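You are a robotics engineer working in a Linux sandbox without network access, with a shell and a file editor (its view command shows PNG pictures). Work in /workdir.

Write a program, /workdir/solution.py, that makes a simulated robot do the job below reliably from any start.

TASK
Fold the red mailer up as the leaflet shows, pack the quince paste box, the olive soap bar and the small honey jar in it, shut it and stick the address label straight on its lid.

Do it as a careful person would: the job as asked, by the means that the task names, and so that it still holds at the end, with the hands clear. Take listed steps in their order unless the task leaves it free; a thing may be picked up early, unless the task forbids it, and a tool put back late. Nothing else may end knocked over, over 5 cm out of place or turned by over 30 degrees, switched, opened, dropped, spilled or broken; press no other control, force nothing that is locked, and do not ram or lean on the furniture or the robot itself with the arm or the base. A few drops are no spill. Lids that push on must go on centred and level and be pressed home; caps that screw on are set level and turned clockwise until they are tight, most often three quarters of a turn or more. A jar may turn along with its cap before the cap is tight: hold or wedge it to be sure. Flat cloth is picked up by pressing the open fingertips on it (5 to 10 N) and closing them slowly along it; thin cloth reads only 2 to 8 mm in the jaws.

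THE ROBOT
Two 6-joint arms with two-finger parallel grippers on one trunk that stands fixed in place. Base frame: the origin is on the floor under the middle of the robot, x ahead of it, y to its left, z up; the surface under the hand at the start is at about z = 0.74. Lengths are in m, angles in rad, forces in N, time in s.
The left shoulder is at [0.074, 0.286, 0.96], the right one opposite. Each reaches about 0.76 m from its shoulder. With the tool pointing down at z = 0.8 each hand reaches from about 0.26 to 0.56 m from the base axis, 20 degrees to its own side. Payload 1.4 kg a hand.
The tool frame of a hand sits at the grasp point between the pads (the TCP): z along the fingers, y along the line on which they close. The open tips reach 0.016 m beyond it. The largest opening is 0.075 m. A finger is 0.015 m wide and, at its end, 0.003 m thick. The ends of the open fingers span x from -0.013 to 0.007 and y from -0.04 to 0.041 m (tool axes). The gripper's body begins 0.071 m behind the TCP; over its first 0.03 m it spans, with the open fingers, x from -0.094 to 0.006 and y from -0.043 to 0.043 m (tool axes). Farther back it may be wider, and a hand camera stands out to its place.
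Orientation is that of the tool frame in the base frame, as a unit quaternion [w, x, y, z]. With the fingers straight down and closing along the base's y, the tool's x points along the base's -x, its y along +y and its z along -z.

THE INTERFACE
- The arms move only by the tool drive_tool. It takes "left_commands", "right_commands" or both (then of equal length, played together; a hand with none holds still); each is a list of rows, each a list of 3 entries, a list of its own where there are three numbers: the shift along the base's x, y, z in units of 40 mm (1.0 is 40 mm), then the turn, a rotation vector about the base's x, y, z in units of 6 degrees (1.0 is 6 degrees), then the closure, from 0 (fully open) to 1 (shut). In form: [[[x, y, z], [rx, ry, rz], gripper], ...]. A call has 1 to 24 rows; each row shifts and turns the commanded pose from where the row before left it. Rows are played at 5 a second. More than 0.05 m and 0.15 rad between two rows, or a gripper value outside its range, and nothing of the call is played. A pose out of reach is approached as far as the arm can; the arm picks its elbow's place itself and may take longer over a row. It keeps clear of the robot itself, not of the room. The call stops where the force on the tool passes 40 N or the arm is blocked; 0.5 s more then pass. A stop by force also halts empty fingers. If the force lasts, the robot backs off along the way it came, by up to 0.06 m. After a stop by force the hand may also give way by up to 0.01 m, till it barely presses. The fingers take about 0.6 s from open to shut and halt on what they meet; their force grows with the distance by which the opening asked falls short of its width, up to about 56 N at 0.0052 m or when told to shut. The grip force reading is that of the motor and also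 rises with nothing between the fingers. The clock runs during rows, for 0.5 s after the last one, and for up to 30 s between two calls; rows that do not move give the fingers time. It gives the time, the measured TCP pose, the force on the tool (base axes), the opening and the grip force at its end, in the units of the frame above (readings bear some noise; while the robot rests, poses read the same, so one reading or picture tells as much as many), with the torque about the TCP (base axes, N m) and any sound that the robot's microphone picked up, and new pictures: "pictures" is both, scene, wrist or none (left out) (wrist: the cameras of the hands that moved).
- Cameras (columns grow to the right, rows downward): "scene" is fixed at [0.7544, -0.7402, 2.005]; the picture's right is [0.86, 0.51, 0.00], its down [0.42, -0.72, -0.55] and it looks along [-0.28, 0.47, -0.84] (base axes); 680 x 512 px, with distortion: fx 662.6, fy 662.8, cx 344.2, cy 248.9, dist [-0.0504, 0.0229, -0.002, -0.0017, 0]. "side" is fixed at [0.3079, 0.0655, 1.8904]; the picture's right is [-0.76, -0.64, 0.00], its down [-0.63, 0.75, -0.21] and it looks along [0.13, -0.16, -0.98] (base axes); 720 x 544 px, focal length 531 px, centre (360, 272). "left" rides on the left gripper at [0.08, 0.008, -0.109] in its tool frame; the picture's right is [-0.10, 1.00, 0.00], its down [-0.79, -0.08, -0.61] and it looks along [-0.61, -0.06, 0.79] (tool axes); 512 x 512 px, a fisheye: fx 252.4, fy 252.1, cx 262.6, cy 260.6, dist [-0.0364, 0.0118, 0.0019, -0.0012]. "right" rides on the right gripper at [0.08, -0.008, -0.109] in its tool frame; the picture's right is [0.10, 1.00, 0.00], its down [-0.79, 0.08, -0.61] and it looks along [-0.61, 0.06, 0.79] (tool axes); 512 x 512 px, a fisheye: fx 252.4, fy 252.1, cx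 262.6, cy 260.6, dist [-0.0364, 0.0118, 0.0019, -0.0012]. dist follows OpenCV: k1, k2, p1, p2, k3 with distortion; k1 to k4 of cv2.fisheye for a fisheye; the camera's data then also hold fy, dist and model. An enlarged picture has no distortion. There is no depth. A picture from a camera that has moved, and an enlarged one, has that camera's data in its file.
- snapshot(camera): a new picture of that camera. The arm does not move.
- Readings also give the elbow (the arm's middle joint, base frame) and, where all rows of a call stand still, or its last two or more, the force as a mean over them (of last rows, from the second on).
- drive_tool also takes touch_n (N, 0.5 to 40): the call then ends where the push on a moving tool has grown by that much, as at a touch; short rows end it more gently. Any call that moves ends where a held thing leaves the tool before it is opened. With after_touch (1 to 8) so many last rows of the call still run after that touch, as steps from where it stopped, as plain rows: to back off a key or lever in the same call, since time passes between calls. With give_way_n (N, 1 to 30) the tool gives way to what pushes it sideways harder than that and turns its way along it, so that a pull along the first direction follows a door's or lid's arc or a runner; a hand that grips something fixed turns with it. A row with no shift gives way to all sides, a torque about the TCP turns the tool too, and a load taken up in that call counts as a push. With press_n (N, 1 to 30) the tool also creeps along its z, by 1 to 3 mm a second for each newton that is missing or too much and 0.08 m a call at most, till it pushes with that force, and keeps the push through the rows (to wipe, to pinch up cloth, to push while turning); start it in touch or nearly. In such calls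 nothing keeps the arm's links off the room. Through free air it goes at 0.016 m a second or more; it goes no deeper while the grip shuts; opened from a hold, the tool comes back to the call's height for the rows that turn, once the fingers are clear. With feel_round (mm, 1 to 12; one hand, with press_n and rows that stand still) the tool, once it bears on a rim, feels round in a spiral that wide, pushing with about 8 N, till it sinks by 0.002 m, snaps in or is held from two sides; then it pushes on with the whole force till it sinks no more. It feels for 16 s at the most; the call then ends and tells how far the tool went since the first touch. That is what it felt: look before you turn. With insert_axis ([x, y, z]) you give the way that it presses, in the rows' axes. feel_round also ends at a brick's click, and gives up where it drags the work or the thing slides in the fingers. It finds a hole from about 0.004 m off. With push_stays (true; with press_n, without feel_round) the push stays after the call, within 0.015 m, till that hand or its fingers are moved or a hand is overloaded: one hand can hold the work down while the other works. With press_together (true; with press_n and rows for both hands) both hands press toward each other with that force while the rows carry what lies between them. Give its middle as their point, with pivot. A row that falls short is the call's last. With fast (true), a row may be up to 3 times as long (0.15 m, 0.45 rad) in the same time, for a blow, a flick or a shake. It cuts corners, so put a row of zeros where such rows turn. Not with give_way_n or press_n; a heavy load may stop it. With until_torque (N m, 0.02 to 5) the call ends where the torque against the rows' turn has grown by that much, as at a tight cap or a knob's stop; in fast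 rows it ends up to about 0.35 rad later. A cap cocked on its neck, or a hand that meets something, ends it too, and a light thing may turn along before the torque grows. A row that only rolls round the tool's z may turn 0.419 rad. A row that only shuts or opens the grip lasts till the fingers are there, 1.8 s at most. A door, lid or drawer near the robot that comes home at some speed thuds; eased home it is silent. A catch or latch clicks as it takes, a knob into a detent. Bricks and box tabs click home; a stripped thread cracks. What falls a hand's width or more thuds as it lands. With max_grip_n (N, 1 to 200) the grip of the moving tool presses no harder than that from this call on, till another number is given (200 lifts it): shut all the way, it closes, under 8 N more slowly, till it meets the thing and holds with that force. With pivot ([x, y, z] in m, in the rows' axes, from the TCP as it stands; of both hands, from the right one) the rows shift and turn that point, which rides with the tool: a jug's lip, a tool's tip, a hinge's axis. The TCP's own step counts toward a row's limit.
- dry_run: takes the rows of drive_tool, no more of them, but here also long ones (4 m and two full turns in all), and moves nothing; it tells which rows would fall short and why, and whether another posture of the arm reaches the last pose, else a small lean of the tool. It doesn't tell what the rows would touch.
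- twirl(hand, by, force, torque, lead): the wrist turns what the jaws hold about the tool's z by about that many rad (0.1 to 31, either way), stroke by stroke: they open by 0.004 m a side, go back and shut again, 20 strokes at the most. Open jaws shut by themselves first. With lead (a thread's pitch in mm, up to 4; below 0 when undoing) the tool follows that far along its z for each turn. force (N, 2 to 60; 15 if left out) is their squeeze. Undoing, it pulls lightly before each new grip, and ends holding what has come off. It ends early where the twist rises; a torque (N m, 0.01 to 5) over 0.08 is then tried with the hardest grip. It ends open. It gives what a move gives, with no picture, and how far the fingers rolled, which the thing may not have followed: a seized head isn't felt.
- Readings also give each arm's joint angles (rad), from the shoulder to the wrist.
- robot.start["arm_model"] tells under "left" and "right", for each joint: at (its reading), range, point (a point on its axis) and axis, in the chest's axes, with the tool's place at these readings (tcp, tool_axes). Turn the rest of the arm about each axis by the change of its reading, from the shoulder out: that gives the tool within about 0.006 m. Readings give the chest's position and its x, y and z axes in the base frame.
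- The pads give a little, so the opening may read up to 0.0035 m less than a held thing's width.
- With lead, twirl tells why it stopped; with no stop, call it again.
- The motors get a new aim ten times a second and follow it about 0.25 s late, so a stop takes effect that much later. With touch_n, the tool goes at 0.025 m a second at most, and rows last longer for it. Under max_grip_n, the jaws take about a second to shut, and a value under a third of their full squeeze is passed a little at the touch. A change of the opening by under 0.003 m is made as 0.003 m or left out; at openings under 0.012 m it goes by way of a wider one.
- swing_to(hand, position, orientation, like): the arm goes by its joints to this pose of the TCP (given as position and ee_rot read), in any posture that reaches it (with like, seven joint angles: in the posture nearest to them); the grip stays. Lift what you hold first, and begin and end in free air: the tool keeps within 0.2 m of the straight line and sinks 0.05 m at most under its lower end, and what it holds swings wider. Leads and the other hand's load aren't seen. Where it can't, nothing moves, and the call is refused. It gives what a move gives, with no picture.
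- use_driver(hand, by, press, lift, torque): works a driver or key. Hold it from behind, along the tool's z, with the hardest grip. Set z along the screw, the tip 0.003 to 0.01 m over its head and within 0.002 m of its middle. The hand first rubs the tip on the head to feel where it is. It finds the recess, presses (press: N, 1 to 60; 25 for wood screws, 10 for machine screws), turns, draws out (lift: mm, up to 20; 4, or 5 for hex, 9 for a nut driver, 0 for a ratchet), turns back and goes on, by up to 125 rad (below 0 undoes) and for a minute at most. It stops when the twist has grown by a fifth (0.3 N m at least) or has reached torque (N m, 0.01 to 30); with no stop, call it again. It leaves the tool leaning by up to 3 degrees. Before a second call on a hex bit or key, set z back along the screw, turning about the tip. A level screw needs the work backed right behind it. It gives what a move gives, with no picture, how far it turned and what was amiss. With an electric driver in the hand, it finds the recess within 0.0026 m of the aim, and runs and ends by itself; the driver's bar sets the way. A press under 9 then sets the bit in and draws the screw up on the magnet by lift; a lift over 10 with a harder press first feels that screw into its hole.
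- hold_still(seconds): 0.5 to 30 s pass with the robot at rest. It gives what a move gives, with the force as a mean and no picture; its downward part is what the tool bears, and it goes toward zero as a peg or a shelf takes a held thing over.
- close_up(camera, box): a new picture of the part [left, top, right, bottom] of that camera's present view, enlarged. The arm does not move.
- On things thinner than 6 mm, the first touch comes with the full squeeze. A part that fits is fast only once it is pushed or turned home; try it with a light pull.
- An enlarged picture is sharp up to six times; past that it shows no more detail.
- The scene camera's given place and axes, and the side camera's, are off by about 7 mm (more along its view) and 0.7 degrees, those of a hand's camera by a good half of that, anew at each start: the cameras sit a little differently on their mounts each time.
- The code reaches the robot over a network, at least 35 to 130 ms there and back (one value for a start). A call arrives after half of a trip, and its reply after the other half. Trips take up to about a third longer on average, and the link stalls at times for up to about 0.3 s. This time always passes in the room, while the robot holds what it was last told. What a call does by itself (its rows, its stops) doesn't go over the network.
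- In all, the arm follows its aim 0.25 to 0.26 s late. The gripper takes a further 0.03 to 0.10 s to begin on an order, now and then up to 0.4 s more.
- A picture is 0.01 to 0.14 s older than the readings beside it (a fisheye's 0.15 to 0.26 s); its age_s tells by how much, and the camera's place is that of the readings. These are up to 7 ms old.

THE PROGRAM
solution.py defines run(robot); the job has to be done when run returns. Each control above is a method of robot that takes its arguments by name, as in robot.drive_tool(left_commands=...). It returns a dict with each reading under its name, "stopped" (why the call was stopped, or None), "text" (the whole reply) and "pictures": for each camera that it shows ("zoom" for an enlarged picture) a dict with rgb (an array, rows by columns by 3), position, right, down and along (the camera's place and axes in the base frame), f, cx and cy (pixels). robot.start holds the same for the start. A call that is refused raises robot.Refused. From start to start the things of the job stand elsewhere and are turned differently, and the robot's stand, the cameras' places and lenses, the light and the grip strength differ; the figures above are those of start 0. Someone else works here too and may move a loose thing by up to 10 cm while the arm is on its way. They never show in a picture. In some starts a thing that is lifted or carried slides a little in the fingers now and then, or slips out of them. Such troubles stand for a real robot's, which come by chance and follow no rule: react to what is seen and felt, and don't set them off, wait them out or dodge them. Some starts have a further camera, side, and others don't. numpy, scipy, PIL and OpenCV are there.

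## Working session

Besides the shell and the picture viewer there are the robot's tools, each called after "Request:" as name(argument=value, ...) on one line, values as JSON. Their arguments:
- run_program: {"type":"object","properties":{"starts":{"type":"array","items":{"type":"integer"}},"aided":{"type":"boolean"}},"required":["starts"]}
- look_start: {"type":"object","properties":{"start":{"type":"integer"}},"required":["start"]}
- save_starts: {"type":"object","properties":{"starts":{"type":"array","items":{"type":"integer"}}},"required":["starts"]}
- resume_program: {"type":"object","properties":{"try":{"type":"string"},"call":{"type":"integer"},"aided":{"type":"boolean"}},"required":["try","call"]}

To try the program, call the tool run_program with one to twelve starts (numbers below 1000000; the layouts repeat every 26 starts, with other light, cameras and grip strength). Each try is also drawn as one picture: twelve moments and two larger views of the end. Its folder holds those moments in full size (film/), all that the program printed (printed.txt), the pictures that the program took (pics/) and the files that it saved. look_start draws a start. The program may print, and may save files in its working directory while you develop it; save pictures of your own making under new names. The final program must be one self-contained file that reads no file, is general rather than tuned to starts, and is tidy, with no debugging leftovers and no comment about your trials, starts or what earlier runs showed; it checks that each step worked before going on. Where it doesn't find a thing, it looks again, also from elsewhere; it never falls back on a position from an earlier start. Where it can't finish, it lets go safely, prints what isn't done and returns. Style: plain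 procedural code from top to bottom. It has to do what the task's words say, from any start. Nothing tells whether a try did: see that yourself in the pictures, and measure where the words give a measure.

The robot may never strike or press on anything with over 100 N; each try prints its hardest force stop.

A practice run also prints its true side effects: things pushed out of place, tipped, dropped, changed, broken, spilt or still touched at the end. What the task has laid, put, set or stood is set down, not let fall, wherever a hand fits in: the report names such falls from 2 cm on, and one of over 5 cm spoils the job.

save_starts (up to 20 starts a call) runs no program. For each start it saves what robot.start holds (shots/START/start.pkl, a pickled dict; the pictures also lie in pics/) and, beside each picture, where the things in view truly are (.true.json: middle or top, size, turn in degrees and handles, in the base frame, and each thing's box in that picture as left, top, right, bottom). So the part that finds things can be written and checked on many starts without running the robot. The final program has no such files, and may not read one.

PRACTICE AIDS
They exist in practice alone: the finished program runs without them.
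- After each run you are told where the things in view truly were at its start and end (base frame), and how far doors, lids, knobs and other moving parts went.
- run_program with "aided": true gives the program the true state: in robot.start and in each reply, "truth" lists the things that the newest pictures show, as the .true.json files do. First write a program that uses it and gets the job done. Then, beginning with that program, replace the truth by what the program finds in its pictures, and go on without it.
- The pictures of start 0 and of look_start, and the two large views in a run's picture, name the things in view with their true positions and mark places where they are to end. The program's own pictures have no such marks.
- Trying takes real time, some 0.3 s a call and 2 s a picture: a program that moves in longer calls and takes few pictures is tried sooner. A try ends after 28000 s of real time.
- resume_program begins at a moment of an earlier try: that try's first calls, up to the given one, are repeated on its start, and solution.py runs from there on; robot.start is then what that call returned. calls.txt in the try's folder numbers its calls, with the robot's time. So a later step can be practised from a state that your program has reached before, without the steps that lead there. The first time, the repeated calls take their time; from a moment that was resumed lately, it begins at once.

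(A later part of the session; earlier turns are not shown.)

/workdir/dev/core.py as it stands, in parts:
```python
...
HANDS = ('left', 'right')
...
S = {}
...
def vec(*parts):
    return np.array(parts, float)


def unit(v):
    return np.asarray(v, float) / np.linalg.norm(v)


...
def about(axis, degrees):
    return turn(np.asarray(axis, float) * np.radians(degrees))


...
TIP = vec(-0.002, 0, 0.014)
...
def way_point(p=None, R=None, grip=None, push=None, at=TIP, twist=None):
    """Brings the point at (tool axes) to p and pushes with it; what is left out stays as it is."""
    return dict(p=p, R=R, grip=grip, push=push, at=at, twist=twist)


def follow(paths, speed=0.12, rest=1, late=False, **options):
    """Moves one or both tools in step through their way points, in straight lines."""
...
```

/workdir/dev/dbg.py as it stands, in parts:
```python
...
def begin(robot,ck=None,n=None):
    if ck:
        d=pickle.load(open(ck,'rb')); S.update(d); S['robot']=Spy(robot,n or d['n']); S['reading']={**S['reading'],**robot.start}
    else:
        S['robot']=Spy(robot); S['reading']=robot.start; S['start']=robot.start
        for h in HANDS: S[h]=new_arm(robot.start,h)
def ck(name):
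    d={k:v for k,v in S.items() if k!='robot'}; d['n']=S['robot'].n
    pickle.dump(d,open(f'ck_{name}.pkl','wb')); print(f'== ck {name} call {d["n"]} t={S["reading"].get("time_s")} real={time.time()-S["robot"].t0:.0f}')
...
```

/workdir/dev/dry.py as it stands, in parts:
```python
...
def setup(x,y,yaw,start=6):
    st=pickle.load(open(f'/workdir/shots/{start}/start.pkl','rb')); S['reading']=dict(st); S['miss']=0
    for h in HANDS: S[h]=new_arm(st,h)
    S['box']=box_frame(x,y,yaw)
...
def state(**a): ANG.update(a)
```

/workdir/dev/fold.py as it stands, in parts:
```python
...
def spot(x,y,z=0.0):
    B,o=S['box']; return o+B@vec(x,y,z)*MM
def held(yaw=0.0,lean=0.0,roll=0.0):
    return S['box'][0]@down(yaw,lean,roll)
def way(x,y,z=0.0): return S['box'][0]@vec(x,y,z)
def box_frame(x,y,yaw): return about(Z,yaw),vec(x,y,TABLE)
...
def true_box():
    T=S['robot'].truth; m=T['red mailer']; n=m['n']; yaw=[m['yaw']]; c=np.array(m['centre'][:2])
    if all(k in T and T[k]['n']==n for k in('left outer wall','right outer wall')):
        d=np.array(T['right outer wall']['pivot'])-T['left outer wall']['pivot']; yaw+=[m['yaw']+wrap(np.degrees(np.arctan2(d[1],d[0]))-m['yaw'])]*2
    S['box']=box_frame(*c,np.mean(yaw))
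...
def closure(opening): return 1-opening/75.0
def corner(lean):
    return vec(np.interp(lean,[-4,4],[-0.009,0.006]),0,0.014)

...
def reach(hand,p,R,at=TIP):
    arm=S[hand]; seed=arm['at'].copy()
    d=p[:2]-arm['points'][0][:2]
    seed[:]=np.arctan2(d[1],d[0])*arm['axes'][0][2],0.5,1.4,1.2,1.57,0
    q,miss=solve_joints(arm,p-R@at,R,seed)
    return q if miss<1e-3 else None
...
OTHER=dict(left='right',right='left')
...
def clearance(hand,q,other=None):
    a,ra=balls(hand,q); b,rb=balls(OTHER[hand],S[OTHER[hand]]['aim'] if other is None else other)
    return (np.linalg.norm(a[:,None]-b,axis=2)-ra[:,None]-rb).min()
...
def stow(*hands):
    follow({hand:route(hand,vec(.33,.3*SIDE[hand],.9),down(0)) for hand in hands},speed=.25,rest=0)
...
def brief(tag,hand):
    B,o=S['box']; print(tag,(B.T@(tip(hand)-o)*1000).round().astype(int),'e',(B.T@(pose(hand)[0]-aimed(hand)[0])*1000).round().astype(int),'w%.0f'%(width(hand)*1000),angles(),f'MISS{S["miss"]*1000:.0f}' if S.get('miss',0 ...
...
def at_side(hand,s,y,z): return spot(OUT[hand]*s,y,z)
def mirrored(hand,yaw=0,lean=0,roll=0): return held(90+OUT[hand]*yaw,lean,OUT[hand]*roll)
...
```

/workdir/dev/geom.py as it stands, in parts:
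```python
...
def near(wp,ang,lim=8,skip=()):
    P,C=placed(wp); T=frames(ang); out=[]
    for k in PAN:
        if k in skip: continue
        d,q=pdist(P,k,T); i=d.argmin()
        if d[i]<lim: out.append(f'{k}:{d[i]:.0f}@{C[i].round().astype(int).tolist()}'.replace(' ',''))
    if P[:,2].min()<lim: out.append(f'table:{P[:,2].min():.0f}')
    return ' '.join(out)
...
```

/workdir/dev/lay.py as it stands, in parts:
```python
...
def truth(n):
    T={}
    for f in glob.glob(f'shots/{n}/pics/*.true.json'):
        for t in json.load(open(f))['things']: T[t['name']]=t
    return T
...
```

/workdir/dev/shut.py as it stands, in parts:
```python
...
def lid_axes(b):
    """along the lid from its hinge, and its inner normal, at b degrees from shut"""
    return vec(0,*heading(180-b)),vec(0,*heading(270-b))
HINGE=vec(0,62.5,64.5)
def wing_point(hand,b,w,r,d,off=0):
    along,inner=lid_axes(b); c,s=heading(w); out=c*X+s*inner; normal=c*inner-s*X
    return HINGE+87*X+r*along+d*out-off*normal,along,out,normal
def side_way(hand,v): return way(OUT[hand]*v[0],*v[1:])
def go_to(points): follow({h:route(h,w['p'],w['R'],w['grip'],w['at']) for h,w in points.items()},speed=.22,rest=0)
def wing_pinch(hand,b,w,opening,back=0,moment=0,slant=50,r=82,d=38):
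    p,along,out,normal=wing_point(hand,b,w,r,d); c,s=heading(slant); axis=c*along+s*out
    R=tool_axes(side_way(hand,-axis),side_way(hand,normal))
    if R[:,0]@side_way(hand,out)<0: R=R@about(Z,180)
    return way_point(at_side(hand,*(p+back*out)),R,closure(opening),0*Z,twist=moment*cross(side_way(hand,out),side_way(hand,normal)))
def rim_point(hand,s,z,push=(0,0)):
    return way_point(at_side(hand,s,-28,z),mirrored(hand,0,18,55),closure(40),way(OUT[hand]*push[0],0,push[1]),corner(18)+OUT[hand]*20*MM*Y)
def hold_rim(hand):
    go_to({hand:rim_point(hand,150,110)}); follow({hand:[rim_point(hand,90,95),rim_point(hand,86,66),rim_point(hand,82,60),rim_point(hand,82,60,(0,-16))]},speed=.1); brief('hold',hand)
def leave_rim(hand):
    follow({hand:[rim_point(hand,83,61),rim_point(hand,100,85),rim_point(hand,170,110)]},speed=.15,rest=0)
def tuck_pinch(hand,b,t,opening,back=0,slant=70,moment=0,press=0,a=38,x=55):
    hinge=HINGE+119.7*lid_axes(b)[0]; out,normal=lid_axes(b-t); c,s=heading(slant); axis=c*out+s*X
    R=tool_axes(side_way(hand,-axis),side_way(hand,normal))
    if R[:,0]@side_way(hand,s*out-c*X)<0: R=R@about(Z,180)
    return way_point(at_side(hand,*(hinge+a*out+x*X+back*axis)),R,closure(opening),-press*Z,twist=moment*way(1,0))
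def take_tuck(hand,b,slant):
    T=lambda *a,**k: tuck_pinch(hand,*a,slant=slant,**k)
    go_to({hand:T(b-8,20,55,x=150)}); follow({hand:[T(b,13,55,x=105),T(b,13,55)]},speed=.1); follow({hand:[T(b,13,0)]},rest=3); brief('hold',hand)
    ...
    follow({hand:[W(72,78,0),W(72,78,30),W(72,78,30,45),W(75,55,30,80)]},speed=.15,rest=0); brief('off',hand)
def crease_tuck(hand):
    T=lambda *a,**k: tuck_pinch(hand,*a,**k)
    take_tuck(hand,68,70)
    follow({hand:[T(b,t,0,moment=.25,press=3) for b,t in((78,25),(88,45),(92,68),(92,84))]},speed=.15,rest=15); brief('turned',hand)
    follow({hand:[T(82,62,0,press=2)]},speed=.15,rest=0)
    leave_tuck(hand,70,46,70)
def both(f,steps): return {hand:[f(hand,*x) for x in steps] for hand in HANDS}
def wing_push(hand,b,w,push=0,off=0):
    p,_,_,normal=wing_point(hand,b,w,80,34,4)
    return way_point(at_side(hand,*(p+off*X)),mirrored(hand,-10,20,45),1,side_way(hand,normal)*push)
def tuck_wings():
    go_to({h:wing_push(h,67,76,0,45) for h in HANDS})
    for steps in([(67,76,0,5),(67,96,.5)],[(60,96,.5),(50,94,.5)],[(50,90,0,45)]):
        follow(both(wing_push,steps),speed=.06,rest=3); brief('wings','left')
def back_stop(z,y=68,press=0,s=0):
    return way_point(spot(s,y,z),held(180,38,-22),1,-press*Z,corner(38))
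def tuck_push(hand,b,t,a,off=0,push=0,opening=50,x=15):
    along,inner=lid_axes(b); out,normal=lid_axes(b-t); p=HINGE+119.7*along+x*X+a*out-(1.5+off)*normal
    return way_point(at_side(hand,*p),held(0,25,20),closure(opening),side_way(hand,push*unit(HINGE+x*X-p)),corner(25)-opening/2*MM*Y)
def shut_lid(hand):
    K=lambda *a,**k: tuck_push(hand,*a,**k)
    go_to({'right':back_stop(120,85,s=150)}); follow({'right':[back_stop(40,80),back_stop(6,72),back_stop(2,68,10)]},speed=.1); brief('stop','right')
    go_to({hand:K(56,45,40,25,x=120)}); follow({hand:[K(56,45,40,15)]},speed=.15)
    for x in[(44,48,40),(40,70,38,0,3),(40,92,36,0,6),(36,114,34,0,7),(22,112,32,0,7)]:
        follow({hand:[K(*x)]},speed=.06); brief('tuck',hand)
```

```bash
cd /workdir/dev; cp shut.py shut_old1.py; python - <<'E'
s=open('shut.py').read()
i=s.index("def take_tuck")
s=s[:i]+'''def crease_tuck(hand):
    T=lambda *a,**k: tuck_pinch(hand,*a,slant=55,**k)
    go_to({hand:T(90,15,55,x=150)}); follow({hand:[T(95,13,55,x=105),T(95,13,55)]},speed=.1); follow({hand:[T(95,13,0)]},rest=3); brief('hold',hand)
    follow({hand:[T(b,t,0,moment=.25,press=3) for b,t in((100,25),(108,45),(116,68),(124,90),(132,118))]},speed=.15,rest=18); brief('turned',hand)
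    follow({hand:[T(118,90,0,press=2),T(102,68,0)]},speed=.15,rest=0)
    follow({hand:[T(102,68,40),T(102,68,40,x=175)]},speed=.15,rest=0); brief('off',hand)
def wing_push(hand,b,w,push=0,off=0):
    p,_,_,normal=wing_point(hand,b,w,80,34,4)
    return way_point(at_side(hand,*(p+off*X)),mirrored(hand,-10,20,45),1,side_way(hand,normal)*push)
def take_wing(hand,b):
    W=lambda *a,**k: wing_pinch(hand,*a,**k)
    go_to({hand:W(b,0,55,70)}); follow({hand:[W(b,0,55)]},speed=.1); follow({hand:[W(b,0,0)]},rest=3); brief('pinch',hand)
def swing_lid(hand,a,b,rest=1,w=0):
    follow({hand:[{**wing_pinch(hand,x,w,0),'push':-2*Z} for x in np.linspace(a,b,int(abs(a-b)/15)+2)[1:]]},speed=.15,rest=rest); brief('swung',hand)
def crease_wing(hand):
    W=lambda *a,**k: wing_pinch(hand,*a,**k)
    hold_rim(OTHER[hand])
    follow({hand:[W(86,w,0,0,.2) for w in(15,30,50,70,90,110,125,135)]},speed=.18,rest=20); brief('turned',hand)
    follow({hand:[W(85,w,0) for w in (115,95,80)]},speed=.18,rest=0)
    leave_rim(OTHER[hand])
def leave_wing(hand,b,w):
    W=lambda *a,**k: wing_pinch(hand,*a,**k)
    follow({hand:[W(b,w,0),W(b,w,24),W(b,w,24,0,r=100,d=70),W(b,w-25,24,0,r=120,d=110)]},speed=.15,rest=0); brief('off',hand)
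def fold_wings():
    take_wing('left',100); swing_lid('left',100,15,20); swing_lid('left',15,86); true_box()
    crease_wing('left'); leave_wing('left',72,78); true_box()
    take_wing('right',67); swing_lid('right',67,86); true_box()
    crease_wing('right')
def enter_wings():
    go_to({'left':wing_push('left',80,76,0,45)})
    follow({'left':[wing_push('left',80,76,0,5),wing_push('left',75,96,.5)],'right':[wing_pinch('right',80,90,0),wing_pinch('right',75,95,0)]},speed=.08); brief('wings','left')
    follow({'left':[wing_push('left',b,95,.5) for b in(62,50)],'right':[wing_pinch('right',b,94,0) for b in(62,50)]},speed=.08); brief('wings','left')
    follow({'left':[wing_push('left',50,90,0,45)]},rest=0); leave_wing('right',50,90)
def back_stop(y=66,z=52,push=0,s=10):
    return way_point(spot(s,y,z),held(180,50,5),1,way(0,-push),corner(38))
def tuck_push(b,t,a,off=0,push=0,x=0):
    out,normal=lid_axes(b-t); p=HINGE+119.7*lid_axes(b)[0]+a*out-(1.5+off)*normal+x*X
    return way_point(spot(*p),held(45,25,20),1,way(*(push*unit(HINGE-p))))
def shut_lid():
    K=tuck_push
    go_to({'right':back_stop(100,90,s=150)}); follow({'right':[back_stop(85),back_stop(68)]},speed=.1); brief('stop','right')
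    go_to({'left':K(52,66,36,30)}); follow({'left':[K(52,66,36,8)]},speed=.1)
    for b,t,a,f in[(46,72,36,1.5),(42,85,36,4),(40,100,35,7),(38,114,34,9),(22,112,32,9)]:
        follow({'left':[K(b,t,a,0,f)],'right':[back_stop(66,push=f*.9)]},speed=.06); brief('tuck','left')
'''
open('shut.py','w').write(s)
E
cat > d4.py <<'E'
from dry import *
import shut, geom
from shut import *
base=dict(F=90,B=90,lf=90,lb=90,rf=90,rb=90,LO=90,LT=90,LI=90,RO=90,RT=90,RI=90,lw=85,rw=85)
for n in('brief','settle','true_box'): setattr(shut,n,lambda *a,**k:None)
setup(float(sys.argv[1]),float(sys.argv[2]),float(sys.argv[3])); state(**base); state(lid=-5,tk=13,lw=0,rw=0); LIM[0]=14
SKIP.update(['tk','lid','lw','rw'])
stow(*HANDS); crease_tuck('left'); fold_wings(); enter_wings(); SKIP.clear(); state(lid=40,tk=68,lw=88,rw=88); shut_lid()
S['box']=box_frame(0,0,0)
for w in(0,50,90,110,135): print('wing',w,geom.near(wing_pinch('left',86,w,0),dict(base,lid=4,tk=68,lw=w,rw=0),lim=15,skip=['lw']))
for b in(100,50,15): print('swing',b,geom.near(wing_pinch('left',b,0,0),dict(base,lid=90-b,tk=68,lw=0,rw=0),lim=15,skip=['lw']))
for b in(86,67): print('rim',b,geom.near(rim_point('left',82,60),dict(base,lid=90-b,tk=68,lw=77,rw=0),lim=15),geom.near(rim_point('right',82,60),dict(base,lid=90-b,tk=68,lw=77,rw=0),lim=15))
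for b,w in((72,78),(50,90)):
  for x in[dict(opening=0),dict(opening=24),dict(opening=24,r=100,d=70)]: print('leave',b,geom.near(wing_pinch('right',b,w,**x),dict(base,lid=90-b,tk=68,lw=w,rw=w),lim=15,skip=['rw']))
for b,t,a in[(52,66,36),(42,85,36),(40,100,35),(38,114,34),(22,112,32)]: print(b,t,'=',geom.near(tuck_push(b,t,a),dict(base,lid=90-b,tk=t,lw=88,rw=88),lim=12))
for l in(40,68): print('=',geom.near(back_stop(),dict(base,lid=l),lim=12))
E
python d4.py .405 .03 -92
```

```text
stow:119 l n6 
stow:119 r n3 
go_to:28 l n12 
crease_tuck:47 l n6 
crease_tuck:47 l n1 
crease_tuck:48 l n13 
crease_tuck:49 l n5 
crease_tuck:50 l n5 Traceback (most recent call last):
  File "/workdir/dev/d4.py", line 8, in <module>
    stow(*HANDS); crease_tuck('left'); fold_wings(); enter_wings(); SKIP.clear(); state(lid=40,tk=68,lw=88,rw=88); shut_lid()
                                       ~~~~~~~~~~^^
  File "/workdir/dev/shut.py", line 69, in fold_wings
    take_wing('left',100); swing_lid('left',100,15,20); swing_lid('left',15,86); true_box()
    ~~~~~~~~~^^^^^^^^^^^^
  File "/workdir/dev/shut.py", line 56, in take_wing
    go_to({hand:W(b,0,55,70)}); follow({hand:[W(b,0,55)]},speed=.1); follow({hand:[W(b,0,0)]},rest=3); brief('pinch',hand)
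    ~~~~~^^^^^^^^^^^^^^^^^^^^^
  File "/workdir/dev/shut.py", line 28, in go_to
    def go_to(points): follow({h:route(h,w['p'],w['R'],w['grip'],w['at']) for h,w in points.items()},speed=.22,rest=0)
                                 ~~~~~^^^^^^^^^^^^^^^^^^^^^^^^^^^^^^^^^^^
  File "/workdir/dev/fold.py", line 66, in route
    if q is None: q=solve_joints(arm,p-R@at,R)[0]; raise Trouble(f'unreachable {hand} {p*1000}')
                                                   ^^^^^^^^^^^^^^^^^^^^^^^^^^^^^^^^^^^^^^^^^^^^^
core.Trouble: unreachable left [488.5 222.2 885.3]
```

```bash
cd /workdir/dev; cat > d7.py <<'E'
from dry import *
import shut
from shut import *
for x in(.38,.405):
  setup(x,.03,-90)
  print(np.degrees(S['left']['low']),np.degrees(S['left']['high']))
  for hand in HANDS:
   for slant in(35,50,65):
    out=[]
    for b in(15,50,85,95,105,112):
      for back in(0,50):
        w=wing_pinch(hand,b,0,0,back,slant=slant); q=reach(hand,w['p'],w['R'],w['at'])
        if q is None: out.append(f'{b}:--')
        else:
            m=np.minimum(q-S[hand]['low'],S[hand]['high']-q); out.append(f'{b}:j{m.argmin()+1}={np.degrees(m.min()):.0f}')
    print(x,hand,slant,' '.join(out))
E
python d7.py
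```

```text
[-148.  -88.    2.  -88.    2. -118.] [173. 118. 175.  88. 178. 118.]
0.38 left 35 15:-- 15:-- 50:j3=22 50:j3=21 85:j6=42 85:j6=33 95:j4=26 95:j4=21 105:j4=7 105:j4=3 112:-- 112:--
0.38 left 50 15:-- 15:-- 50:j3=22 50:j6=23 85:j6=36 85:j6=24 95:j4=30 95:j4=20 105:j4=12 105:j4=3 112:-- 112:--
0.38 left 65 15:-- 15:j4=2 50:j5=23 50:j6=2 85:j5=23 85:j6=9 95:j5=23 95:j6=12 105:j4=14 105:-- 112:j4=2 112:--
0.38 right 35 15:-- 15:-- 50:j3=27 50:j3=23 85:j4=48 85:j4=44 95:j4=31 95:j4=27 105:j4=11 105:j4=8 112:-- 112:--
0.38 right 50 15:-- 15:-- 50:j3=23 50:j3=21 85:j5=41 85:j6=38 95:j5=38 95:j4=32 105:j4=22 105:j4=14 112:j4=8 112:--
0.38 right 65 15:-- 15:-- 50:j3=23 50:j5=24 85:j5=25 85:j5=23 95:j5=23 95:j5=23 105:j5=22 105:j4=17 112:j5=21 112:j4=5
[-148.  -88.    2.  -88.    2. -118.] [173. 118. 175.  88. 178. 118.]
0.405 left 35 15:-- 15:-- 50:j3=27 50:j3=26 85:j4=40 85:j6=33 95:j4=22 95:j4=17 105:-- 105:-- 112:-- 112:--
0.405 left 50 15:-- 15:-- 50:j3=27 50:j6=24 85:j6=36 85:j6=24 95:j4=26 95:j4=17 105:j4=6 105:-- 112:-- 112:--
0.405 left 65 15:-- 15:j4=2 50:j5=23 50:j6=5 85:j5=23 85:j6=11 95:j5=23 95:j4=10 105:j4=9 105:-- 112:-- 112:--
0.405 right 35 15:-- 15:-- 50:j3=32 50:j3=28 85:j4=45 85:j4=41 95:j4=26 95:j4=23 105:j4=2 105:j4=2 112:-- 112:--
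0.405 right 50 15:-- 15:-- 50:j3=29 50:j3=27 85:j5=41 85:j6=38 95:j4=36 95:j4=28 105:j4=16 105:j4=8 112:-- 112:--
0.405 right 65 15:-- 15:-- 50:j3=29 50:j5=24 85:j5=25 85:j5=23 95:j5=23 95:j5=23 105:j5=22 105:j4=12 112:j4=14 112:--
```

```bash
cd /workdir/dev; python - <<'E'
s=open('shut.py').read()
i=s.index("def crease_tuck")
s=s[:i]+'''def crease_tuck(hand):
    T=lambda *a,**k: tuck_pinch(hand,*a,slant=55,**k)
    go_to({hand:T(90,15,55,x=150)}); follow({hand:[T(95,13,55,x=105),T(95,13,55)]},speed=.1); follow({hand:[T(95,13,0)]},rest=3); brief('hold',hand)
    follow({hand:[T(b,t,0,moment=.25,press=3) for b,t in((100,25),(108,45),(115,68),(121,90),(127,113))]},speed=.15,rest=15); brief('turned',hand)
    follow({hand:[T(108,85,0,press=2),T(80,62,0)]},speed=.15,rest=0)
    follow({hand:[T(82,62,40),T(85,62,40,x=175)]},speed=.15,rest=0); brief('off',hand)
def ridge_point(b,t=62,up=0,press=0):
    ridge=HINGE+119.7*lid_axes(b)[0]; rise=20*max(np.tan(np.radians(b-t)),-np.tan(np.radians(min(b,80))))
    return way_point(spot(*(ridge+vec(-25,0,rise+2+up))),held(0,35),closure(40),-press*Z,corner(35))
def crease_lid(b):
    go_to({'left':ridge_point(b,up=35)}); follow({'left':[ridge_point(b,up=5)]},speed=.1,rest=0)
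    follow({'left':[ridge_point(a,press=2.5) for a in(75,60,45,30,18,9)]},speed=.1,rest=25); brief('lid down','left')
    follow({'left':[ridge_point(30),ridge_point(50,up=40)]},speed=.15,rest=0); brief('lid up','left')
def both(f,steps): return {hand:[f(hand,*x) for x in steps] for hand in HANDS}
def wing_push(hand,b,w,push=0,off=0):
    p,_,_,normal=wing_point(hand,b,w,85,28,4)
    return way_point(at_side(hand,*(p+off*X)),mirrored(hand,-10,20,45),1,side_way(hand,normal)*push)
def crease_wing(hand,b,top=80):
    W=lambda *a,**k: wing_pinch(hand,*a,**k)
    go_to({hand:W(b,0,55,70)}); follow({hand:[W(b,0,55)]},speed=.1); follow({hand:[W(b,0,0)]},rest=3); brief('pinch',hand)
    follow({hand:[W(a,0,0) for a in np.linspace(b,top,4)[1:]]},speed=.15); brief('lifted',hand); true_box()
    hold_rim(OTHER[hand])
    follow({hand:[W(top,w,0,0,.2) for w in(15,30,50,70,90,110,125,135)]},speed=.18,rest=15); brief('turned',hand)
    follow({hand:[W(top,w,0) for w in (115,95,80)]},speed=.18,rest=0)
    leave_rim(OTHER[hand])
    follow({hand:[W(70,78,0),W(70,78,30),W(70,78,30,45),W(72,55,30,80)]},speed=.15,rest=0); brief('off',hand)
def enter_wings():
    go_to({h:wing_push(h,66,76,0,45) for h in HANDS})
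    for steps in([(66,76,0,5),(66,96,2.5)],[(55,96,2.5),(42,96,2.5),(32,94,2.5)],[(36,90,0,10),(36,90,0,45)]):
        follow(both(wing_push,steps),speed=.06,rest=3); brief('wings','left')
def back_stop(y=66,z=52,push=0,s=10):
    return way_point(spot(s,y,z),held(180,50,5),1,way(0,-push),corner(38))
def tuck_push(b,t,a,off=0,push=0,x=0):
    out,normal=lid_axes(b-t); p=HINGE+119.7*lid_axes(b)[0]+a*out-(1.5+off)*normal+x*X
    return way_point(spot(*p),held(45,25,20),1,way(*(push*unit(HINGE-p))))
def shut_lid():
    K=tuck_push
    go_to({'right':back_stop(100,90,s=150)}); follow({'right':[back_stop(85),back_stop(68)]},speed=.1); brief('stop','right')
    go_to({'left':K(50,62,36,30)}); follow({'left':[K(50,62,36,8)]},speed=.1)
    for b,t,a,f in[(42,70,36,1.5),(38,85,36,4),(37,100,35,7),(36,114,34,9),(22,112,32,9)]:
        follow({'left':[K(b,t,a,0,f)],'right':[back_stop(66,push=f*.9)]},speed=.06); brief('tuck','left')
'''
open('shut.py','w').write(s)
E
cat > d4.py <<'E'
from dry import *
import shut, geom
from shut import *
base=dict(F=90,B=90,lf=90,lb=90,rf=90,rb=90,LO=90,LT=90,LI=90,RO=90,RT=90,RI=90,lw=85,rw=85)
for n in('brief','settle','true_box'): setattr(shut,n,lambda *a,**k:None)
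setup(float(sys.argv[1]),float(sys.argv[2]),float(sys.argv[3])); state(**base); state(lid=-5,tk=13,lw=0,rw=0); LIM[0]=14
SKIP.update(['tk','lid','lw','rw'])
stow(*HANDS); crease_tuck('left'); crease_lid(88); crease_wing('left',50); crease_wing('right',67); enter_wings(); SKIP.clear(); state(lid=40,tk=62,lw=88,rw=88); shut_lid()
S['box']=box_frame(0,0,0)
for w in(0,50,90,110,135): print('wing',w,geom.near(wing_pinch('left',80,w,0),dict(base,lid=10,tk=62,lw=w,rw=0),lim=15,skip=['lw']))
for b in(88,50,30,9): print('ridge',b,geom.near(ridge_point(b),dict(base,lid=90-b,tk=62,lw=0,rw=0),lim=15))
for b in(80,67): print('rim',b,geom.near(rim_point('left',82,60),dict(base,lid=90-b,tk=62,lw=77,rw=0),lim=15),'|',geom.near(rim_point('right',82,60),dict(base,lid=90-b,tk=62,lw=77,rw=0),lim=15))
for x in[dict(opening=0),dict(opening=30),dict(opening=30,back=45)]: print('leave',geom.near(wing_pinch('right',70,78,**x),dict(base,lid=23,tk=62,lw=77,rw=77),lim=15,skip=['rw']))
for b,t,a in[(50,62,36),(38,85,36),(37,100,35),(36,114,34),(22,112,32)]: print(b,t,'=',geom.near(tuck_push(b,t,a),dict(base,lid=90-b,tk=t,lw=88,rw=88),lim=12))
for l in(40,68): print('=',geom.near(back_stop(),dict(base,lid=l),lim=12))
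E
python d4.py .405 .03 -92 | grep -v ' n[0-9]* $'
```

```text
hold_rim:37 r n10 RO=5#6@-1,20,0 rf=7#6@6,20,5 RT=1#6@-2,20,5 RI=1#6@-4,20,8
leave_rim:39 r n7 rf=7#2@6,20,5 RO=5#0@6,-20,12 RT=1#2@-2,20,5 RI=1#2@-4,20,8
hold_rim:37 l n10 LO=5#6@-1,-20,0 lf=7#6@6,-20,5 LT=1#6@-2,-20,5 LI=1#6@-4,-20,8
leave_rim:39 l n7 lf=6#2@6,-20,5 LO=4#2@-11,-20,3 LT=0#2@-10,-20,6 LI=1#2@-6,-20,8
shut_lid:82 r n9 B=-1#8@4,6,-1 lid=-0#8@3,6,-3 rw=10#8@6,43,-77
go_to:28 l n9 lw=2#2@-9,0,13 lid=8#3@-23,5,-6 tk=-1#4@-11,0,5
shut_lid:83 l n2 tk=5#1@4,-2,14
shut_lid:85 l n3 tk=-1#0@1,0,12
shut_lid:85 r n3 B=-1#1@3,6,1 lid=-1#2@6,7,-8 rw=9#2@6,43,-77
shut_lid:85 l n2 tk=-1#0@-11,0,-10
shut_lid:85 r n2 B=-1#0@3,5,5 lid=-1#0@6,7,-8 rw=9#0@6,43,-77
shut_lid:85 l n1 tk=-1#0@-15,0,-26
shut_lid:85 r n1 B=-1#0@3,5,5 lid=-1#0@6,7,-8 rw=9#0@6,43,-77
shut_lid:85 l n1 tk=-1#0@-20,-13,-33
shut_lid:85 r n1 B=-1#0@3,5,5 lid=-1#0@6,7,-8 rw=9#0@6,43,-77
shut_lid:85 l n3 tk=-1#0@-2,15,-41 arms=3#2 F=11#2@4,-2,14
shut_lid:85 r n3 B=-1#0@3,5,5 lid=-1#0@6,7,-8 rw=9#0@6,43,-77 arms=3#0
wing 0 
wing 50 
wing 90 tk:-1@[-45,-13,-29]
wing 110 tk:-1@[-43,0,-31]
wing 135 tk:-1@[-35,-12,-26]
ridge 88 tk:-1@[6,-23,14]
ridge 50 lid:13@[6,20,14] tk:0@[6,-20,14]
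ridge 30 lid:1@[6,20,14] tk:0@[6,-20,14]
ridge 9 lid:1@[6,20,14] tk:13@[6,-20,14]
rim 80 lf:7@[6,-20,4] LO:5@[-7,-20,3] LT:1@[-8,-20,7] LI:1@[3,-20,5] | rf:7@[6,20,4] rw:9@[-92,39,-53] RO:5@[-7,20,3] RT:1@[-8,20,7] RI:1@[3,20,5]
rim 67 lf:7@[6,-20,4] lw:6@[-28,-28,-9] LO:5@[-7,-20,3] LT:1@[-8,-20,7] LI:1@[3,-20,5] | rf:7@[6,20,4] rw:2@[-80,38,-48] RO:5@[-7,20,3] RT:1@[-8,20,7] RI:1@[3,20,5]
leave tk:3@[-43,12,-24]
leave tk:-1@[-42,27,-28]
leave 
50 62 = tk:-1@[3,1,14]
38 85 = tk:-1@[-8,0,14]
37 100 = lid:9@[-25,8,-7] tk:-1@[-4,3,12]
36 114 = lid:0@[-27,8,-9] tk:-1@[-9,0,10]
22 112 = F:9@[6,-3,14] lid:-1@[-27,4,-9] tk:-1@[-8,0,9]
= B:-1@[5,5,5] lid:-1@[5,8,-7] rw:9@[6,43,-80]
= B:-1@[5,5,5] lid:-1@[5,7,-4]
```

```bash
cd /workdir/dev; cat > d7.py <<'E'
from dry import *
import shut, geom
from shut import *
base=dict(F=90,B=90,lf=90,lb=90,rf=90,rb=90,LO=90,LT=90,LI=90,RO=90,RT=90,RI=90,lw=77,rw=77)
def tp(hand,b,t,slant,flip,x,a=38):
    w=tuck_pinch(hand,b,t,0,slant=slant,x=x,a=a)
    if flip: w['R']=w['R']@about(Z,180)
    return w
setup(.405,.03,-90); C=S['box']
for hand in HANDS:
  for flip in(0,1):
   for slant,x in((15,-20),(30,-20),(45,-20),(45,10),(60,0),(70,0)):
    out=[]
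    for b,t in((67,13),(76,50),(82,85),(84,100),(86,113),(96,113)):
        S['box']=C; w=tp(hand,b,t,slant,flip,x); q=reach(hand,w['p'],w['R'],w['at'])
        if q is None: s='--'
        else:
            m=np.minimum(q-S[hand]['low'],S[hand]['high']-q); s=f'j{m.argmin()+1}={np.degrees(m.min()):.0f}'
        cam=w['p']+w['R']@(vec(.08,0,-.115)-TIP)
        if cam[0]<.215 and cam[2]<.94: s+='CAM'
        S['box']=box_frame(0,0,0); n=geom.near(tp(hand,b,t,slant,flip,x),dict(base,lid=90-b,tk=t),lim=6,skip=['tk'])
        out.append(s+(' '+n.split('@')[0] if n else ''))
    print(hand,flip,slant,x,' | '.join(out))
E
python d7.py
```

```text
left 0 15 -20 -- | j6=8 | -- | -- | -- | --
left 0 30 -20 j6=2 | j6=13 | -- | -- lw:-1 | -- lw:-1 | -- lw:-1
left 0 45 -20 j6=5 | j6=16 | -- lw:-1 | -- lw:-1 | -- lw:-1 | -- lw:-1
left 0 45 10 j6=9 | j6=18 | -- lw:5 | -- lw:-1 | -- lw:-1 | -- lw:-1
left 0 60 0 j6=7 lid:3 | j6=18 lid:3 | -- lid:3 | -- lid:1 | -- lid:-1 | -- lid:-1
left 0 70 0 j6=4 lid:-1 | j6=16 lid:-1 | -- lid:-1 | -- lid:-1 | -- lid:-1 | -- lid:-1
left 1 15 -20 j4=62 | j3=44 | -- | -- | -- | --
left 1 30 -20 j3=57 | j3=34 | -- | -- | -- | --
left 1 45 -20 j3=47 | j3=27 | -- | -- | -- | --
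left 1 45 10 j3=44 | j3=23 | -- | -- | -- | --
left 1 60 0 j3=39 | j3=23 | -- | -- | -- | --
left 1 70 0 j5=36 | j3=24 | -- | -- lw:3 | -- lw:-1 | -- lw:-1
right 0 15 -20 -- | j6=3 | -- | -- | -- | --
right 0 30 -20 -- | j6=10 | -- | -- rw:-1 | -- rw:-1 | -- rw:-1
right 0 45 -20 -- | j6=12 | -- rw:-1 | -- rw:-1 | -- rw:-1 | -- rw:-1
right 0 45 10 j6=2 | j6=14 | -- rw:5 | -- rw:-1 | -- rw:-1 | -- rw:-1
right 0 60 0 -- lid:3 | j6=14 lid:3 | -- lid:3 | -- lid:1 | -- lid:-1 | -- lid:-1
right 0 70 0 -- lid:-1 | j6=13 lid:-1 | j4=3 lid:-1 | -- lid:-1 | -- lid:-1 | -- lid:-1
right 1 15 -20 j4=57 | j5=47 | j4=2 | -- | -- | --
right 1 30 -20 j6=68 | j3=46 | -- | -- | -- | --
right 1 45 -20 j3=56 | j3=37 | -- | -- | -- | --
right 1 45 10 j3=51 | j3=32 | -- | -- | -- | --
right 1 60 0 j3=45 | j3=31 | -- | -- | -- | --
right 1 70 0 j3=41 | j4=26 | -- | -- rw:3 | -- rw:-1 | -- rw:-1
```

```bash
cd /workdir/dev; cat > d7.py <<'E'
from dry import *
import shut, geom
from shut import *
base=dict(F=90,B=90,lf=90,lb=90,rf=90,rb=90,LO=90,LT=90,LI=90,RO=90,RT=90,RI=90,lw=0,rw=0,tk=62)
def tp(hand,b,w,slant,flip,r,d):
    w=wing_pinch(hand,b,w,0,slant=slant,r=r,d=d)
    if flip: w['R']=w['R']@about(Z,180)
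    return w
setup(.405,.03,-90); C=S['box']
for hand in HANDS:
  for flip,slant,r,d in((1,35,82,38),(1,45,82,38),(1,55,82,38),(1,65,82,38),(0,65,62,42),(0,75,62,42),(0,75,55,40),(0,85,62,42)):
    out=[]
    for b,w in((50,0),(80,0),(80,45),(80,90),(80,115),(80,135),(88,135)):
        S['box']=C; P=tp(hand,b,w,slant,flip,r,d); q=reach(hand,P['p'],P['R'],P['at'])
        if q is None: s='--'
        else:
            m=np.minimum(q-S[hand]['low'],S[hand]['high']-q); s=f'j{m.argmin()+1}={np.degrees(m.min()):.0f}'
            o=rim_point(OTHER[hand],82,60); c=clearance(hand,q,reach(OTHER[hand],o['p'],o['R'],o['at']))
            if c<.04: s+=f' A{c*1000:.0f}'
        cam=P['p']+P['R']@(vec(.08,0,-.115)-TIP)
        if cam[0]<.215 and cam[2]<.94: s+='CAM'
        S['box']=box_frame(0,0,0); n=geom.near(tp(hand,b,w,slant,flip,r,d),{**base,'lid':90-b,hand[0]+'w':w},lim=10,skip=[hand[0]+'w'])
        out.append(s+(' '+n.split('@')[0] if n else ''))
    print(hand,flip,slant,r,' | '.join(out))
E
python d7.py
```

```text
left 1 35 82 j6=27 | j6=27 | -- | -- | j6=8 tk:5 | j6=35 tk:-1 | j6=32 tk:-1
left 1 45 82 j6=31 | j6=31 | -- | -- | j6=8 | j5=35 tk:-1 | j4=32 tk:-1
left 1 55 82 j5=30 | j5=32 | -- | -- | j6=5 | j5=26 tk:-0 | j4=31 tk:-0
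left 1 65 82 j5=19 | j5=22 | -- | -- | -- F:3 | j5=17 A24 F:6 | j5=23 A38
left 0 65 62 j5=22 | j5=23 | j3=18 | j3=21 | j5=20 tk:2 | j6=7 F:-1 | j6=17 tk:-1
left 0 75 62 j5=11 | j5=13 | -- | -- | j5=11 | -- F:-1 | j6=2 F:-1
left 0 75 55 j5=11 | j5=13 | -- | -- | j5=12 | -- F:-1 | j6=2 F:-1
left 0 85 62 -- | -- | -- | -- table:3 | -- F:7 | -- base:9 | -- F:-1
right 1 35 82 j6=16 | j6=16 | -- | -- | j6=15 tk:5 | j4=29 tk:-1 | j4=20 tk:-1
right 1 45 82 j6=19 | j6=18 | -- | -- | j6=16 | j4=24 tk:-1 | j4=17 tk:-1
right 1 55 82 j6=21 | j6=20 | -- | -- | j6=15 | j4=16 tk:-0 | j4=13 tk:-0
right 1 65 82 j6=21 | j6=20 | -- | -- | j6=11 F:3 | j4=2 A22 F:6 | j4=4 A33
right 0 65 62 j5=31 | j5=25 | j3=22 | j3=32 | j5=16 tk:2 | -- F:-1 | j6=5 tk:-1
right 0 75 62 j5=18 | j5=15 | -- | j4=4 | j5=7 | -- F:-1 | -- F:-1
right 0 75 55 j5=18 | j5=15 | -- | j4=3 | j5=7 | -- F:-1 | -- F:-1
right 0 85 62 j5=6 | j5=5 | -- | -- table:3 | -- F:7 | -- base:9 | -- F:-1
```

```bash
cd /workdir/dev; python - <<'E'
s=open('shut.py').read()
s=s.replace("slant=50,r=82,d=38","slant=62,r=64,d=37")
s=s.replace("for w in(15,30,50,70,90,110,125,135)]","for w in(15,30,50,70,90,105,116)]").replace("for w in (115,95,80)]","for w in (95,80,66)]")
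s=s.replace("[W(70,78,0),W(70,78,30),W(70,78,30,45),W(72,55,30,80)]","[W(68,64,0),W(68,64,30),W(68,60,30,30),W(70,40,30,70)]")
s=s.replace("held(45,25,20)","held(10,25,42)").replace("def back_stop(y=66","def back_stop(y=70").replace("back_stop(68)","back_stop(72)").replace("back_stop(66,","back_stop(70,")
s=s.replace("wing_push(h,66,76,0,45)","wing_push(h,64,64,0,45)").replace("[(66,76,0,5),(66,96,2.5)]","[(64,64,0,5),(66,80,1.5),(66,96,3.5)]").replace("(55,96,2.5),(42,96,2.5),(32,94,2.5)","(55,96,3.5),(42,96,3.5),(32,94,3.5)")
open('shut.py','w').write(s)
s=open('d4.py').read()
s=s.replace("(0,50,90,110,135)","(0,50,90,105,116)").replace("wing_pinch('right',70,78,**x),dict(base,lid=23,tk=62,lw=77,rw=77)","wing_pinch('right',68,64,**x),dict(base,lid=23,tk=62,lw=64,rw=64)").replace("back=45","back=30").replace("lw=77,rw=0","lw=64,rw=0")
open('d4.py','w').write(s)
E
python d4.py .405 .03 -92 | grep -v ' n[0-9]* $'
```

```text
Traceback (most recent call last):
  File "/workdir/dev/d4.py", line 8, in <module>
    stow(*HANDS); crease_tuck('left'); crease_lid(88); crease_wing('left',50); crease_wing('right',67); enter_wings(); SKIP.clear(); state(lid=40,tk=62,lw=88,rw=88); shut_lid()
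                                                       ~~~~~~~~~~~^^^^^^^^^^^
  File "/workdir/dev/shut.py", line 64, in crease_wing
    go_to({hand:W(b,0,55,70)}); follow({hand:[W(b,0,55)]},speed=.1); follow({hand:[W(b,0,0)]},rest=3); brief('pinch',hand)
    ~~~~~^^^^^^^^^^^^^^^^^^^^^
  File "/workdir/dev/shut.py", line 28, in go_to
    def go_to(points): follow({h:route(h,w['p'],w['R'],w['grip'],w['at']) for h,w in points.items()},speed=.22,rest=0)
                                 ~~~~~^^^^^^^^^^^^^^^^^^^^^^^^^^^^^^^^^^^
  File "/workdir/dev/fold.py", line 66, in route
    if q is None: q=solve_joints(arm,p-R@at,R)[0]; raise Trouble(f'unreachable {hand} {p*1000}')
                                                   ^^^^^^^^^^^^^^^^^^^^^^^^^^^^^^^^^^^^^^^^^^^^^
core.Trouble: unreachable left [433.1 223.1 853.5]
```

```bash
cd /workdir/dev; cat > d7.py <<'E'
from dry import *
import shut, geom
from shut import *
base=dict(F=90,B=90,lf=90,lb=90,rf=90,rb=90,LO=90,LT=90,LI=90,RO=90,RT=90,RI=90,lw=0,rw=0,tk=62)
setup(.405,.02,-90); C=S['box']
for hand in HANDS:
  for slant,r,d in((52,62,37),(57,62,37),(62,64,37)):
    out=[]
    for b,w,back in((42,0,40),(42,0,0),(50,0,40),(50,0,0),(80,0,0),(80,45,0),(80,90,0),(80,105,0),(80,116,0),(68,64,0),(68,64,30),(72,50,60)):
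        S['box']=C; P=wing_pinch(hand,b,w,0,back,slant=slant,r=r,d=d); q=reach(hand,P['p'],P['R'],P['at'])
        if q is None: s='--'
        else:
            m=np.minimum(q-S[hand]['low'],S[hand]['high']-q); s=f'j{m.argmin()+1}={np.degrees(m.min()):.0f}'
            o=rim_point(OTHER[hand],82,60); c=clearance(hand,q,reach(OTHER[hand],o['p'],o['R'],o['at']))
            if c<.04: s+=f' A{c*1000:.0f}'
        cam=P['p']+P['R']@(vec(.08,0,-.115)-TIP)
        if cam[0]<.215 and cam[2]<.94: s+='CAM'
        S['box']=box_frame(0,0,0); n=geom.near(wing_pinch(hand,b,w,0,back,slant=slant,r=r,d=d),{**base,'lid':90-b,hand[0]+'w':w},lim=10,skip=[hand[0]+'w'])
        out.append(s+(' '+n.split('@')[0] if n else ''))
    print(hand,slant,r,' | '.join(out))
E
python d7.py
```

```text
left 52 62 j3=22 | j3=22 | j6=28 | j3=29 | j5=37 | j3=29 | j3=32 tk:-1 | j5=39 tk:-1 | j5=32 tk:-1 | j3=15 | j3=8 | j3=6
left 57 62 j6=25 | j3=23 | j6=24 | j3=30 | j5=32 | j3=25 | j3=28 tk:3 | j5=34 tk:-1 | j5=27 tk:-1 | j4=2 | -- | j3=3
left 62 64 j6=20 | j3=25 | j6=20 | j5=28 | j5=26 | j3=21 | j3=25 tk:9 | j5=30 tk:1 | j5=22 tk:-1 | -- | -- | --
right 52 62 j3=22 | j3=23 | j3=29 | j3=30 | j5=39 | j3=32 | j3=39 tk:-1 | j5=36 tk:-1 | j5=30 tk:-1 | j3=20 | j4=13 | j3=9
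right 57 62 j3=23 | j3=24 | j3=30 | j3=30 | j5=34 | j3=28 | j3=36 tk:3 | j5=31 tk:-1 | j5=25 tk:-1 | j4=7 | -- | j3=6
right 62 64 j3=25 | j3=25 | j5=28 | j3=31 | j5=28 | j3=24 | j3=33 tk:9 | j5=27 tk:1 | j5=20 tk:-1 | -- | -- | --
```

```bash
cd /workdir/dev; python - <<'E'
s=open('shut.py').read()
s=s.replace("slant=62,r=64,d=37","slant=60,r=63,d=37").replace("*(p+back*out))","*(p+back*axis))")
s=s.replace("[W(68,64,0),W(68,64,30),W(68,60,30,30),W(70,40,30,70)]","[W(top,64,30),W(top,60,30,35),W(top,35,30,70)]").replace("W(b,0,55,70)","W(b,0,55,50)")
open('shut.py','w').write(s)
E
python d4.py .405 .03 -92 | grep -v ' n[0-9]* $'
```

```text
hold_rim:37 r n10 RO=5#6@-1,20,0 rf=7#6@6,20,5 RT=1#6@-2,20,5 RI=1#6@-4,20,8
leave_rim:39 r n7 rf=7#2@6,20,5 RO=5#0@6,-20,12 RT=1#2@-2,20,5 RI=1#2@-4,20,8
hold_rim:37 l n10 LO=5#6@-1,-20,0 lf=7#6@6,-20,5 LT=1#6@-2,-20,5 LI=1#6@-4,-20,8
leave_rim:39 l n7 lf=6#2@6,-20,5 LO=4#2@-11,-20,3 LT=0#2@-10,-20,6 LI=1#2@-6,-20,8
shut_lid:82 r n9 B=3#8@4,7,-5 lid=3#8@4,7,-5 rw=12#8@6,43,-77
go_to:28 l n12 lw=4#3@-7,1,14 lid=10#3@-30,-3,-12 tk=-1#7@0,-1,14
shut_lid:83 l n2 tk=4#1@4,-2,14
shut_lid:85 l n3 tk=-1#0@6,-4,8
shut_lid:85 r n3 B=1#2@4,6,-1 lid=1#2@4,7,-5 rw=11#2@6,43,-77
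shut_lid:85 l n2 tk=-1#0@-16,7,-6
shut_lid:85 r n2 B=1#0@4,6,-1 lid=1#0@4,7,-5 rw=11#0@6,43,-77
shut_lid:85 l n1 tk=-1#0@-31,10,-19
shut_lid:85 r n1 B=1#0@4,6,-1 lid=1#0@4,7,-5 rw=11#0@6,43,-77
shut_lid:85 l n1 tk=-1#0@2,14,-38
shut_lid:85 r n1 B=1#0@4,6,-1 lid=1#0@4,7,-5 rw=11#0@6,43,-77
shut_lid:85 l n3 tk=0#0@-42,12,-28 F=12#2@6,-4,8
shut_lid:85 r n3 B=1#0@4,6,-1 lid=1#0@4,7,-5 rw=11#0@6,43,-77
wing 0 
wing 50 
wing 90 tk:7@[-65,-16,-42]
wing 105 tk:-1@[-65,-13,-42]
wing 116 tk:-1@[-62,-10,-41]
ridge 88 tk:-1@[6,-23,14]
ridge 50 lid:13@[6,20,14] tk:0@[6,-20,14]
ridge 30 lid:1@[6,20,14] tk:0@[6,-20,14]
ridge 9 lid:1@[6,20,14] tk:13@[6,-20,14]
rim 80 lf:7@[6,-20,4] lw:9@[-43,-32,-24] LO:5@[-7,-20,3] LT:1@[-8,-20,7] LI:1@[3,-20,5] | rf:7@[6,20,4] rw:9@[-92,39,-53] RO:5@[-7,20,3] RT:1@[-8,20,7] RI:1@[3,20,5]
rim 67 lf:7@[6,-20,4] lw:-0@[-35,-30,-16] LO:5@[-7,-20,3] LT:1@[-8,-20,7] LI:1@[3,-20,5] | rf:7@[6,20,4] rw:2@[-80,38,-48] RO:5@[-7,20,3] RT:1@[-8,20,7] RI:1@[3,20,5]
leave 
leave 
leave 
50 62 = tk:-1@[-1,-2,14]
38 85 = tk:-1@[5,3,12]
37 100 = tk:-1@[-4,3,14]
36 114 = tk:-1@[-5,3,13]
22 112 = F:12@[6,-4,10] lid:12@[-24,8,-6] tk:-1@[-8,2,14]
= B:1@[6,7,-3] lid:1@[6,8,-7] rw:11@[6,43,-78]
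= B:1@[6,7,-3] lid:1@[6,8,-7]
```

```bash
cd /workdir/dev; python - <<'E'
s=open('shut.py').read()
s=s.replace("go_to({'left':K(50,62,36,30)}); follow({'left':[K(50,62,36,8)]},speed=.1)","go_to({'left':K(50,62,36,40,x=-140)}); follow({'left':[K(50,62,36,35),K(50,62,36,8)]},speed=.12)")
s+='''def press_lid():
    K=tuck_push
    follow({'left':[K(22,105,32,0,3),K(22,90,32,12),K(22,90,5,30)],'right':[back_stop(70,push=3),back_stop(85),back_stop(95,90)]},speed=.08); brief('free','left')
    P=lambda z,push=0: way_point(spot(0,-35,z),held(10,25,15),1,-push*Z)
    follow({'left':[way_point(spot(0,-70,150),held(10,25,25)),P(150),P(110),P(90,3),P(70,5),P(67,12)]},speed=.08,rest=15); brief('pressed','left')
    follow({'left':[P(68),P(130)]},speed=.1,rest=15); brief('done','left')
'''
open('shut.py','w').write(s)
E
cat > ../solution.py <<'E'
import sys
sys.path.insert(0,'/workdir/dev')
from shut import *
def beta(): return 90-S['robot'].truth['lid']['now']
@main
def run(robot):
    begin(robot,'/workdir/runs/061_start6/ck_l.pkl'); true_box()
    crease_tuck('left'); true_box(); crease_lid(beta()); true_box(); ck('m')
    crease_wing('left',beta()); true_box(); crease_wing('right',beta()); true_box(); ck('n'); enter_wings(); true_box(); ck('o'); shut_lid(); ck('p'); press_lid()
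E
grep -n "truth" dbg.py | head -3
```

```text
5:    def __init__(s,robot,n0=0): s._r=robot; s.n=n0; s.log=[]; s.start=robot.start; s.Refused=robot.Refused; s.truth={}; s.t0=time.time(); s.note(robot.start)
7:        for t in r.get('truth',[]): s.truth[t['name'].replace('red mailer ','')]=dict(t,n=s.n)
11:            r=f(**a); s.n+=1; s.note(r); r.pop('truth',None)
```

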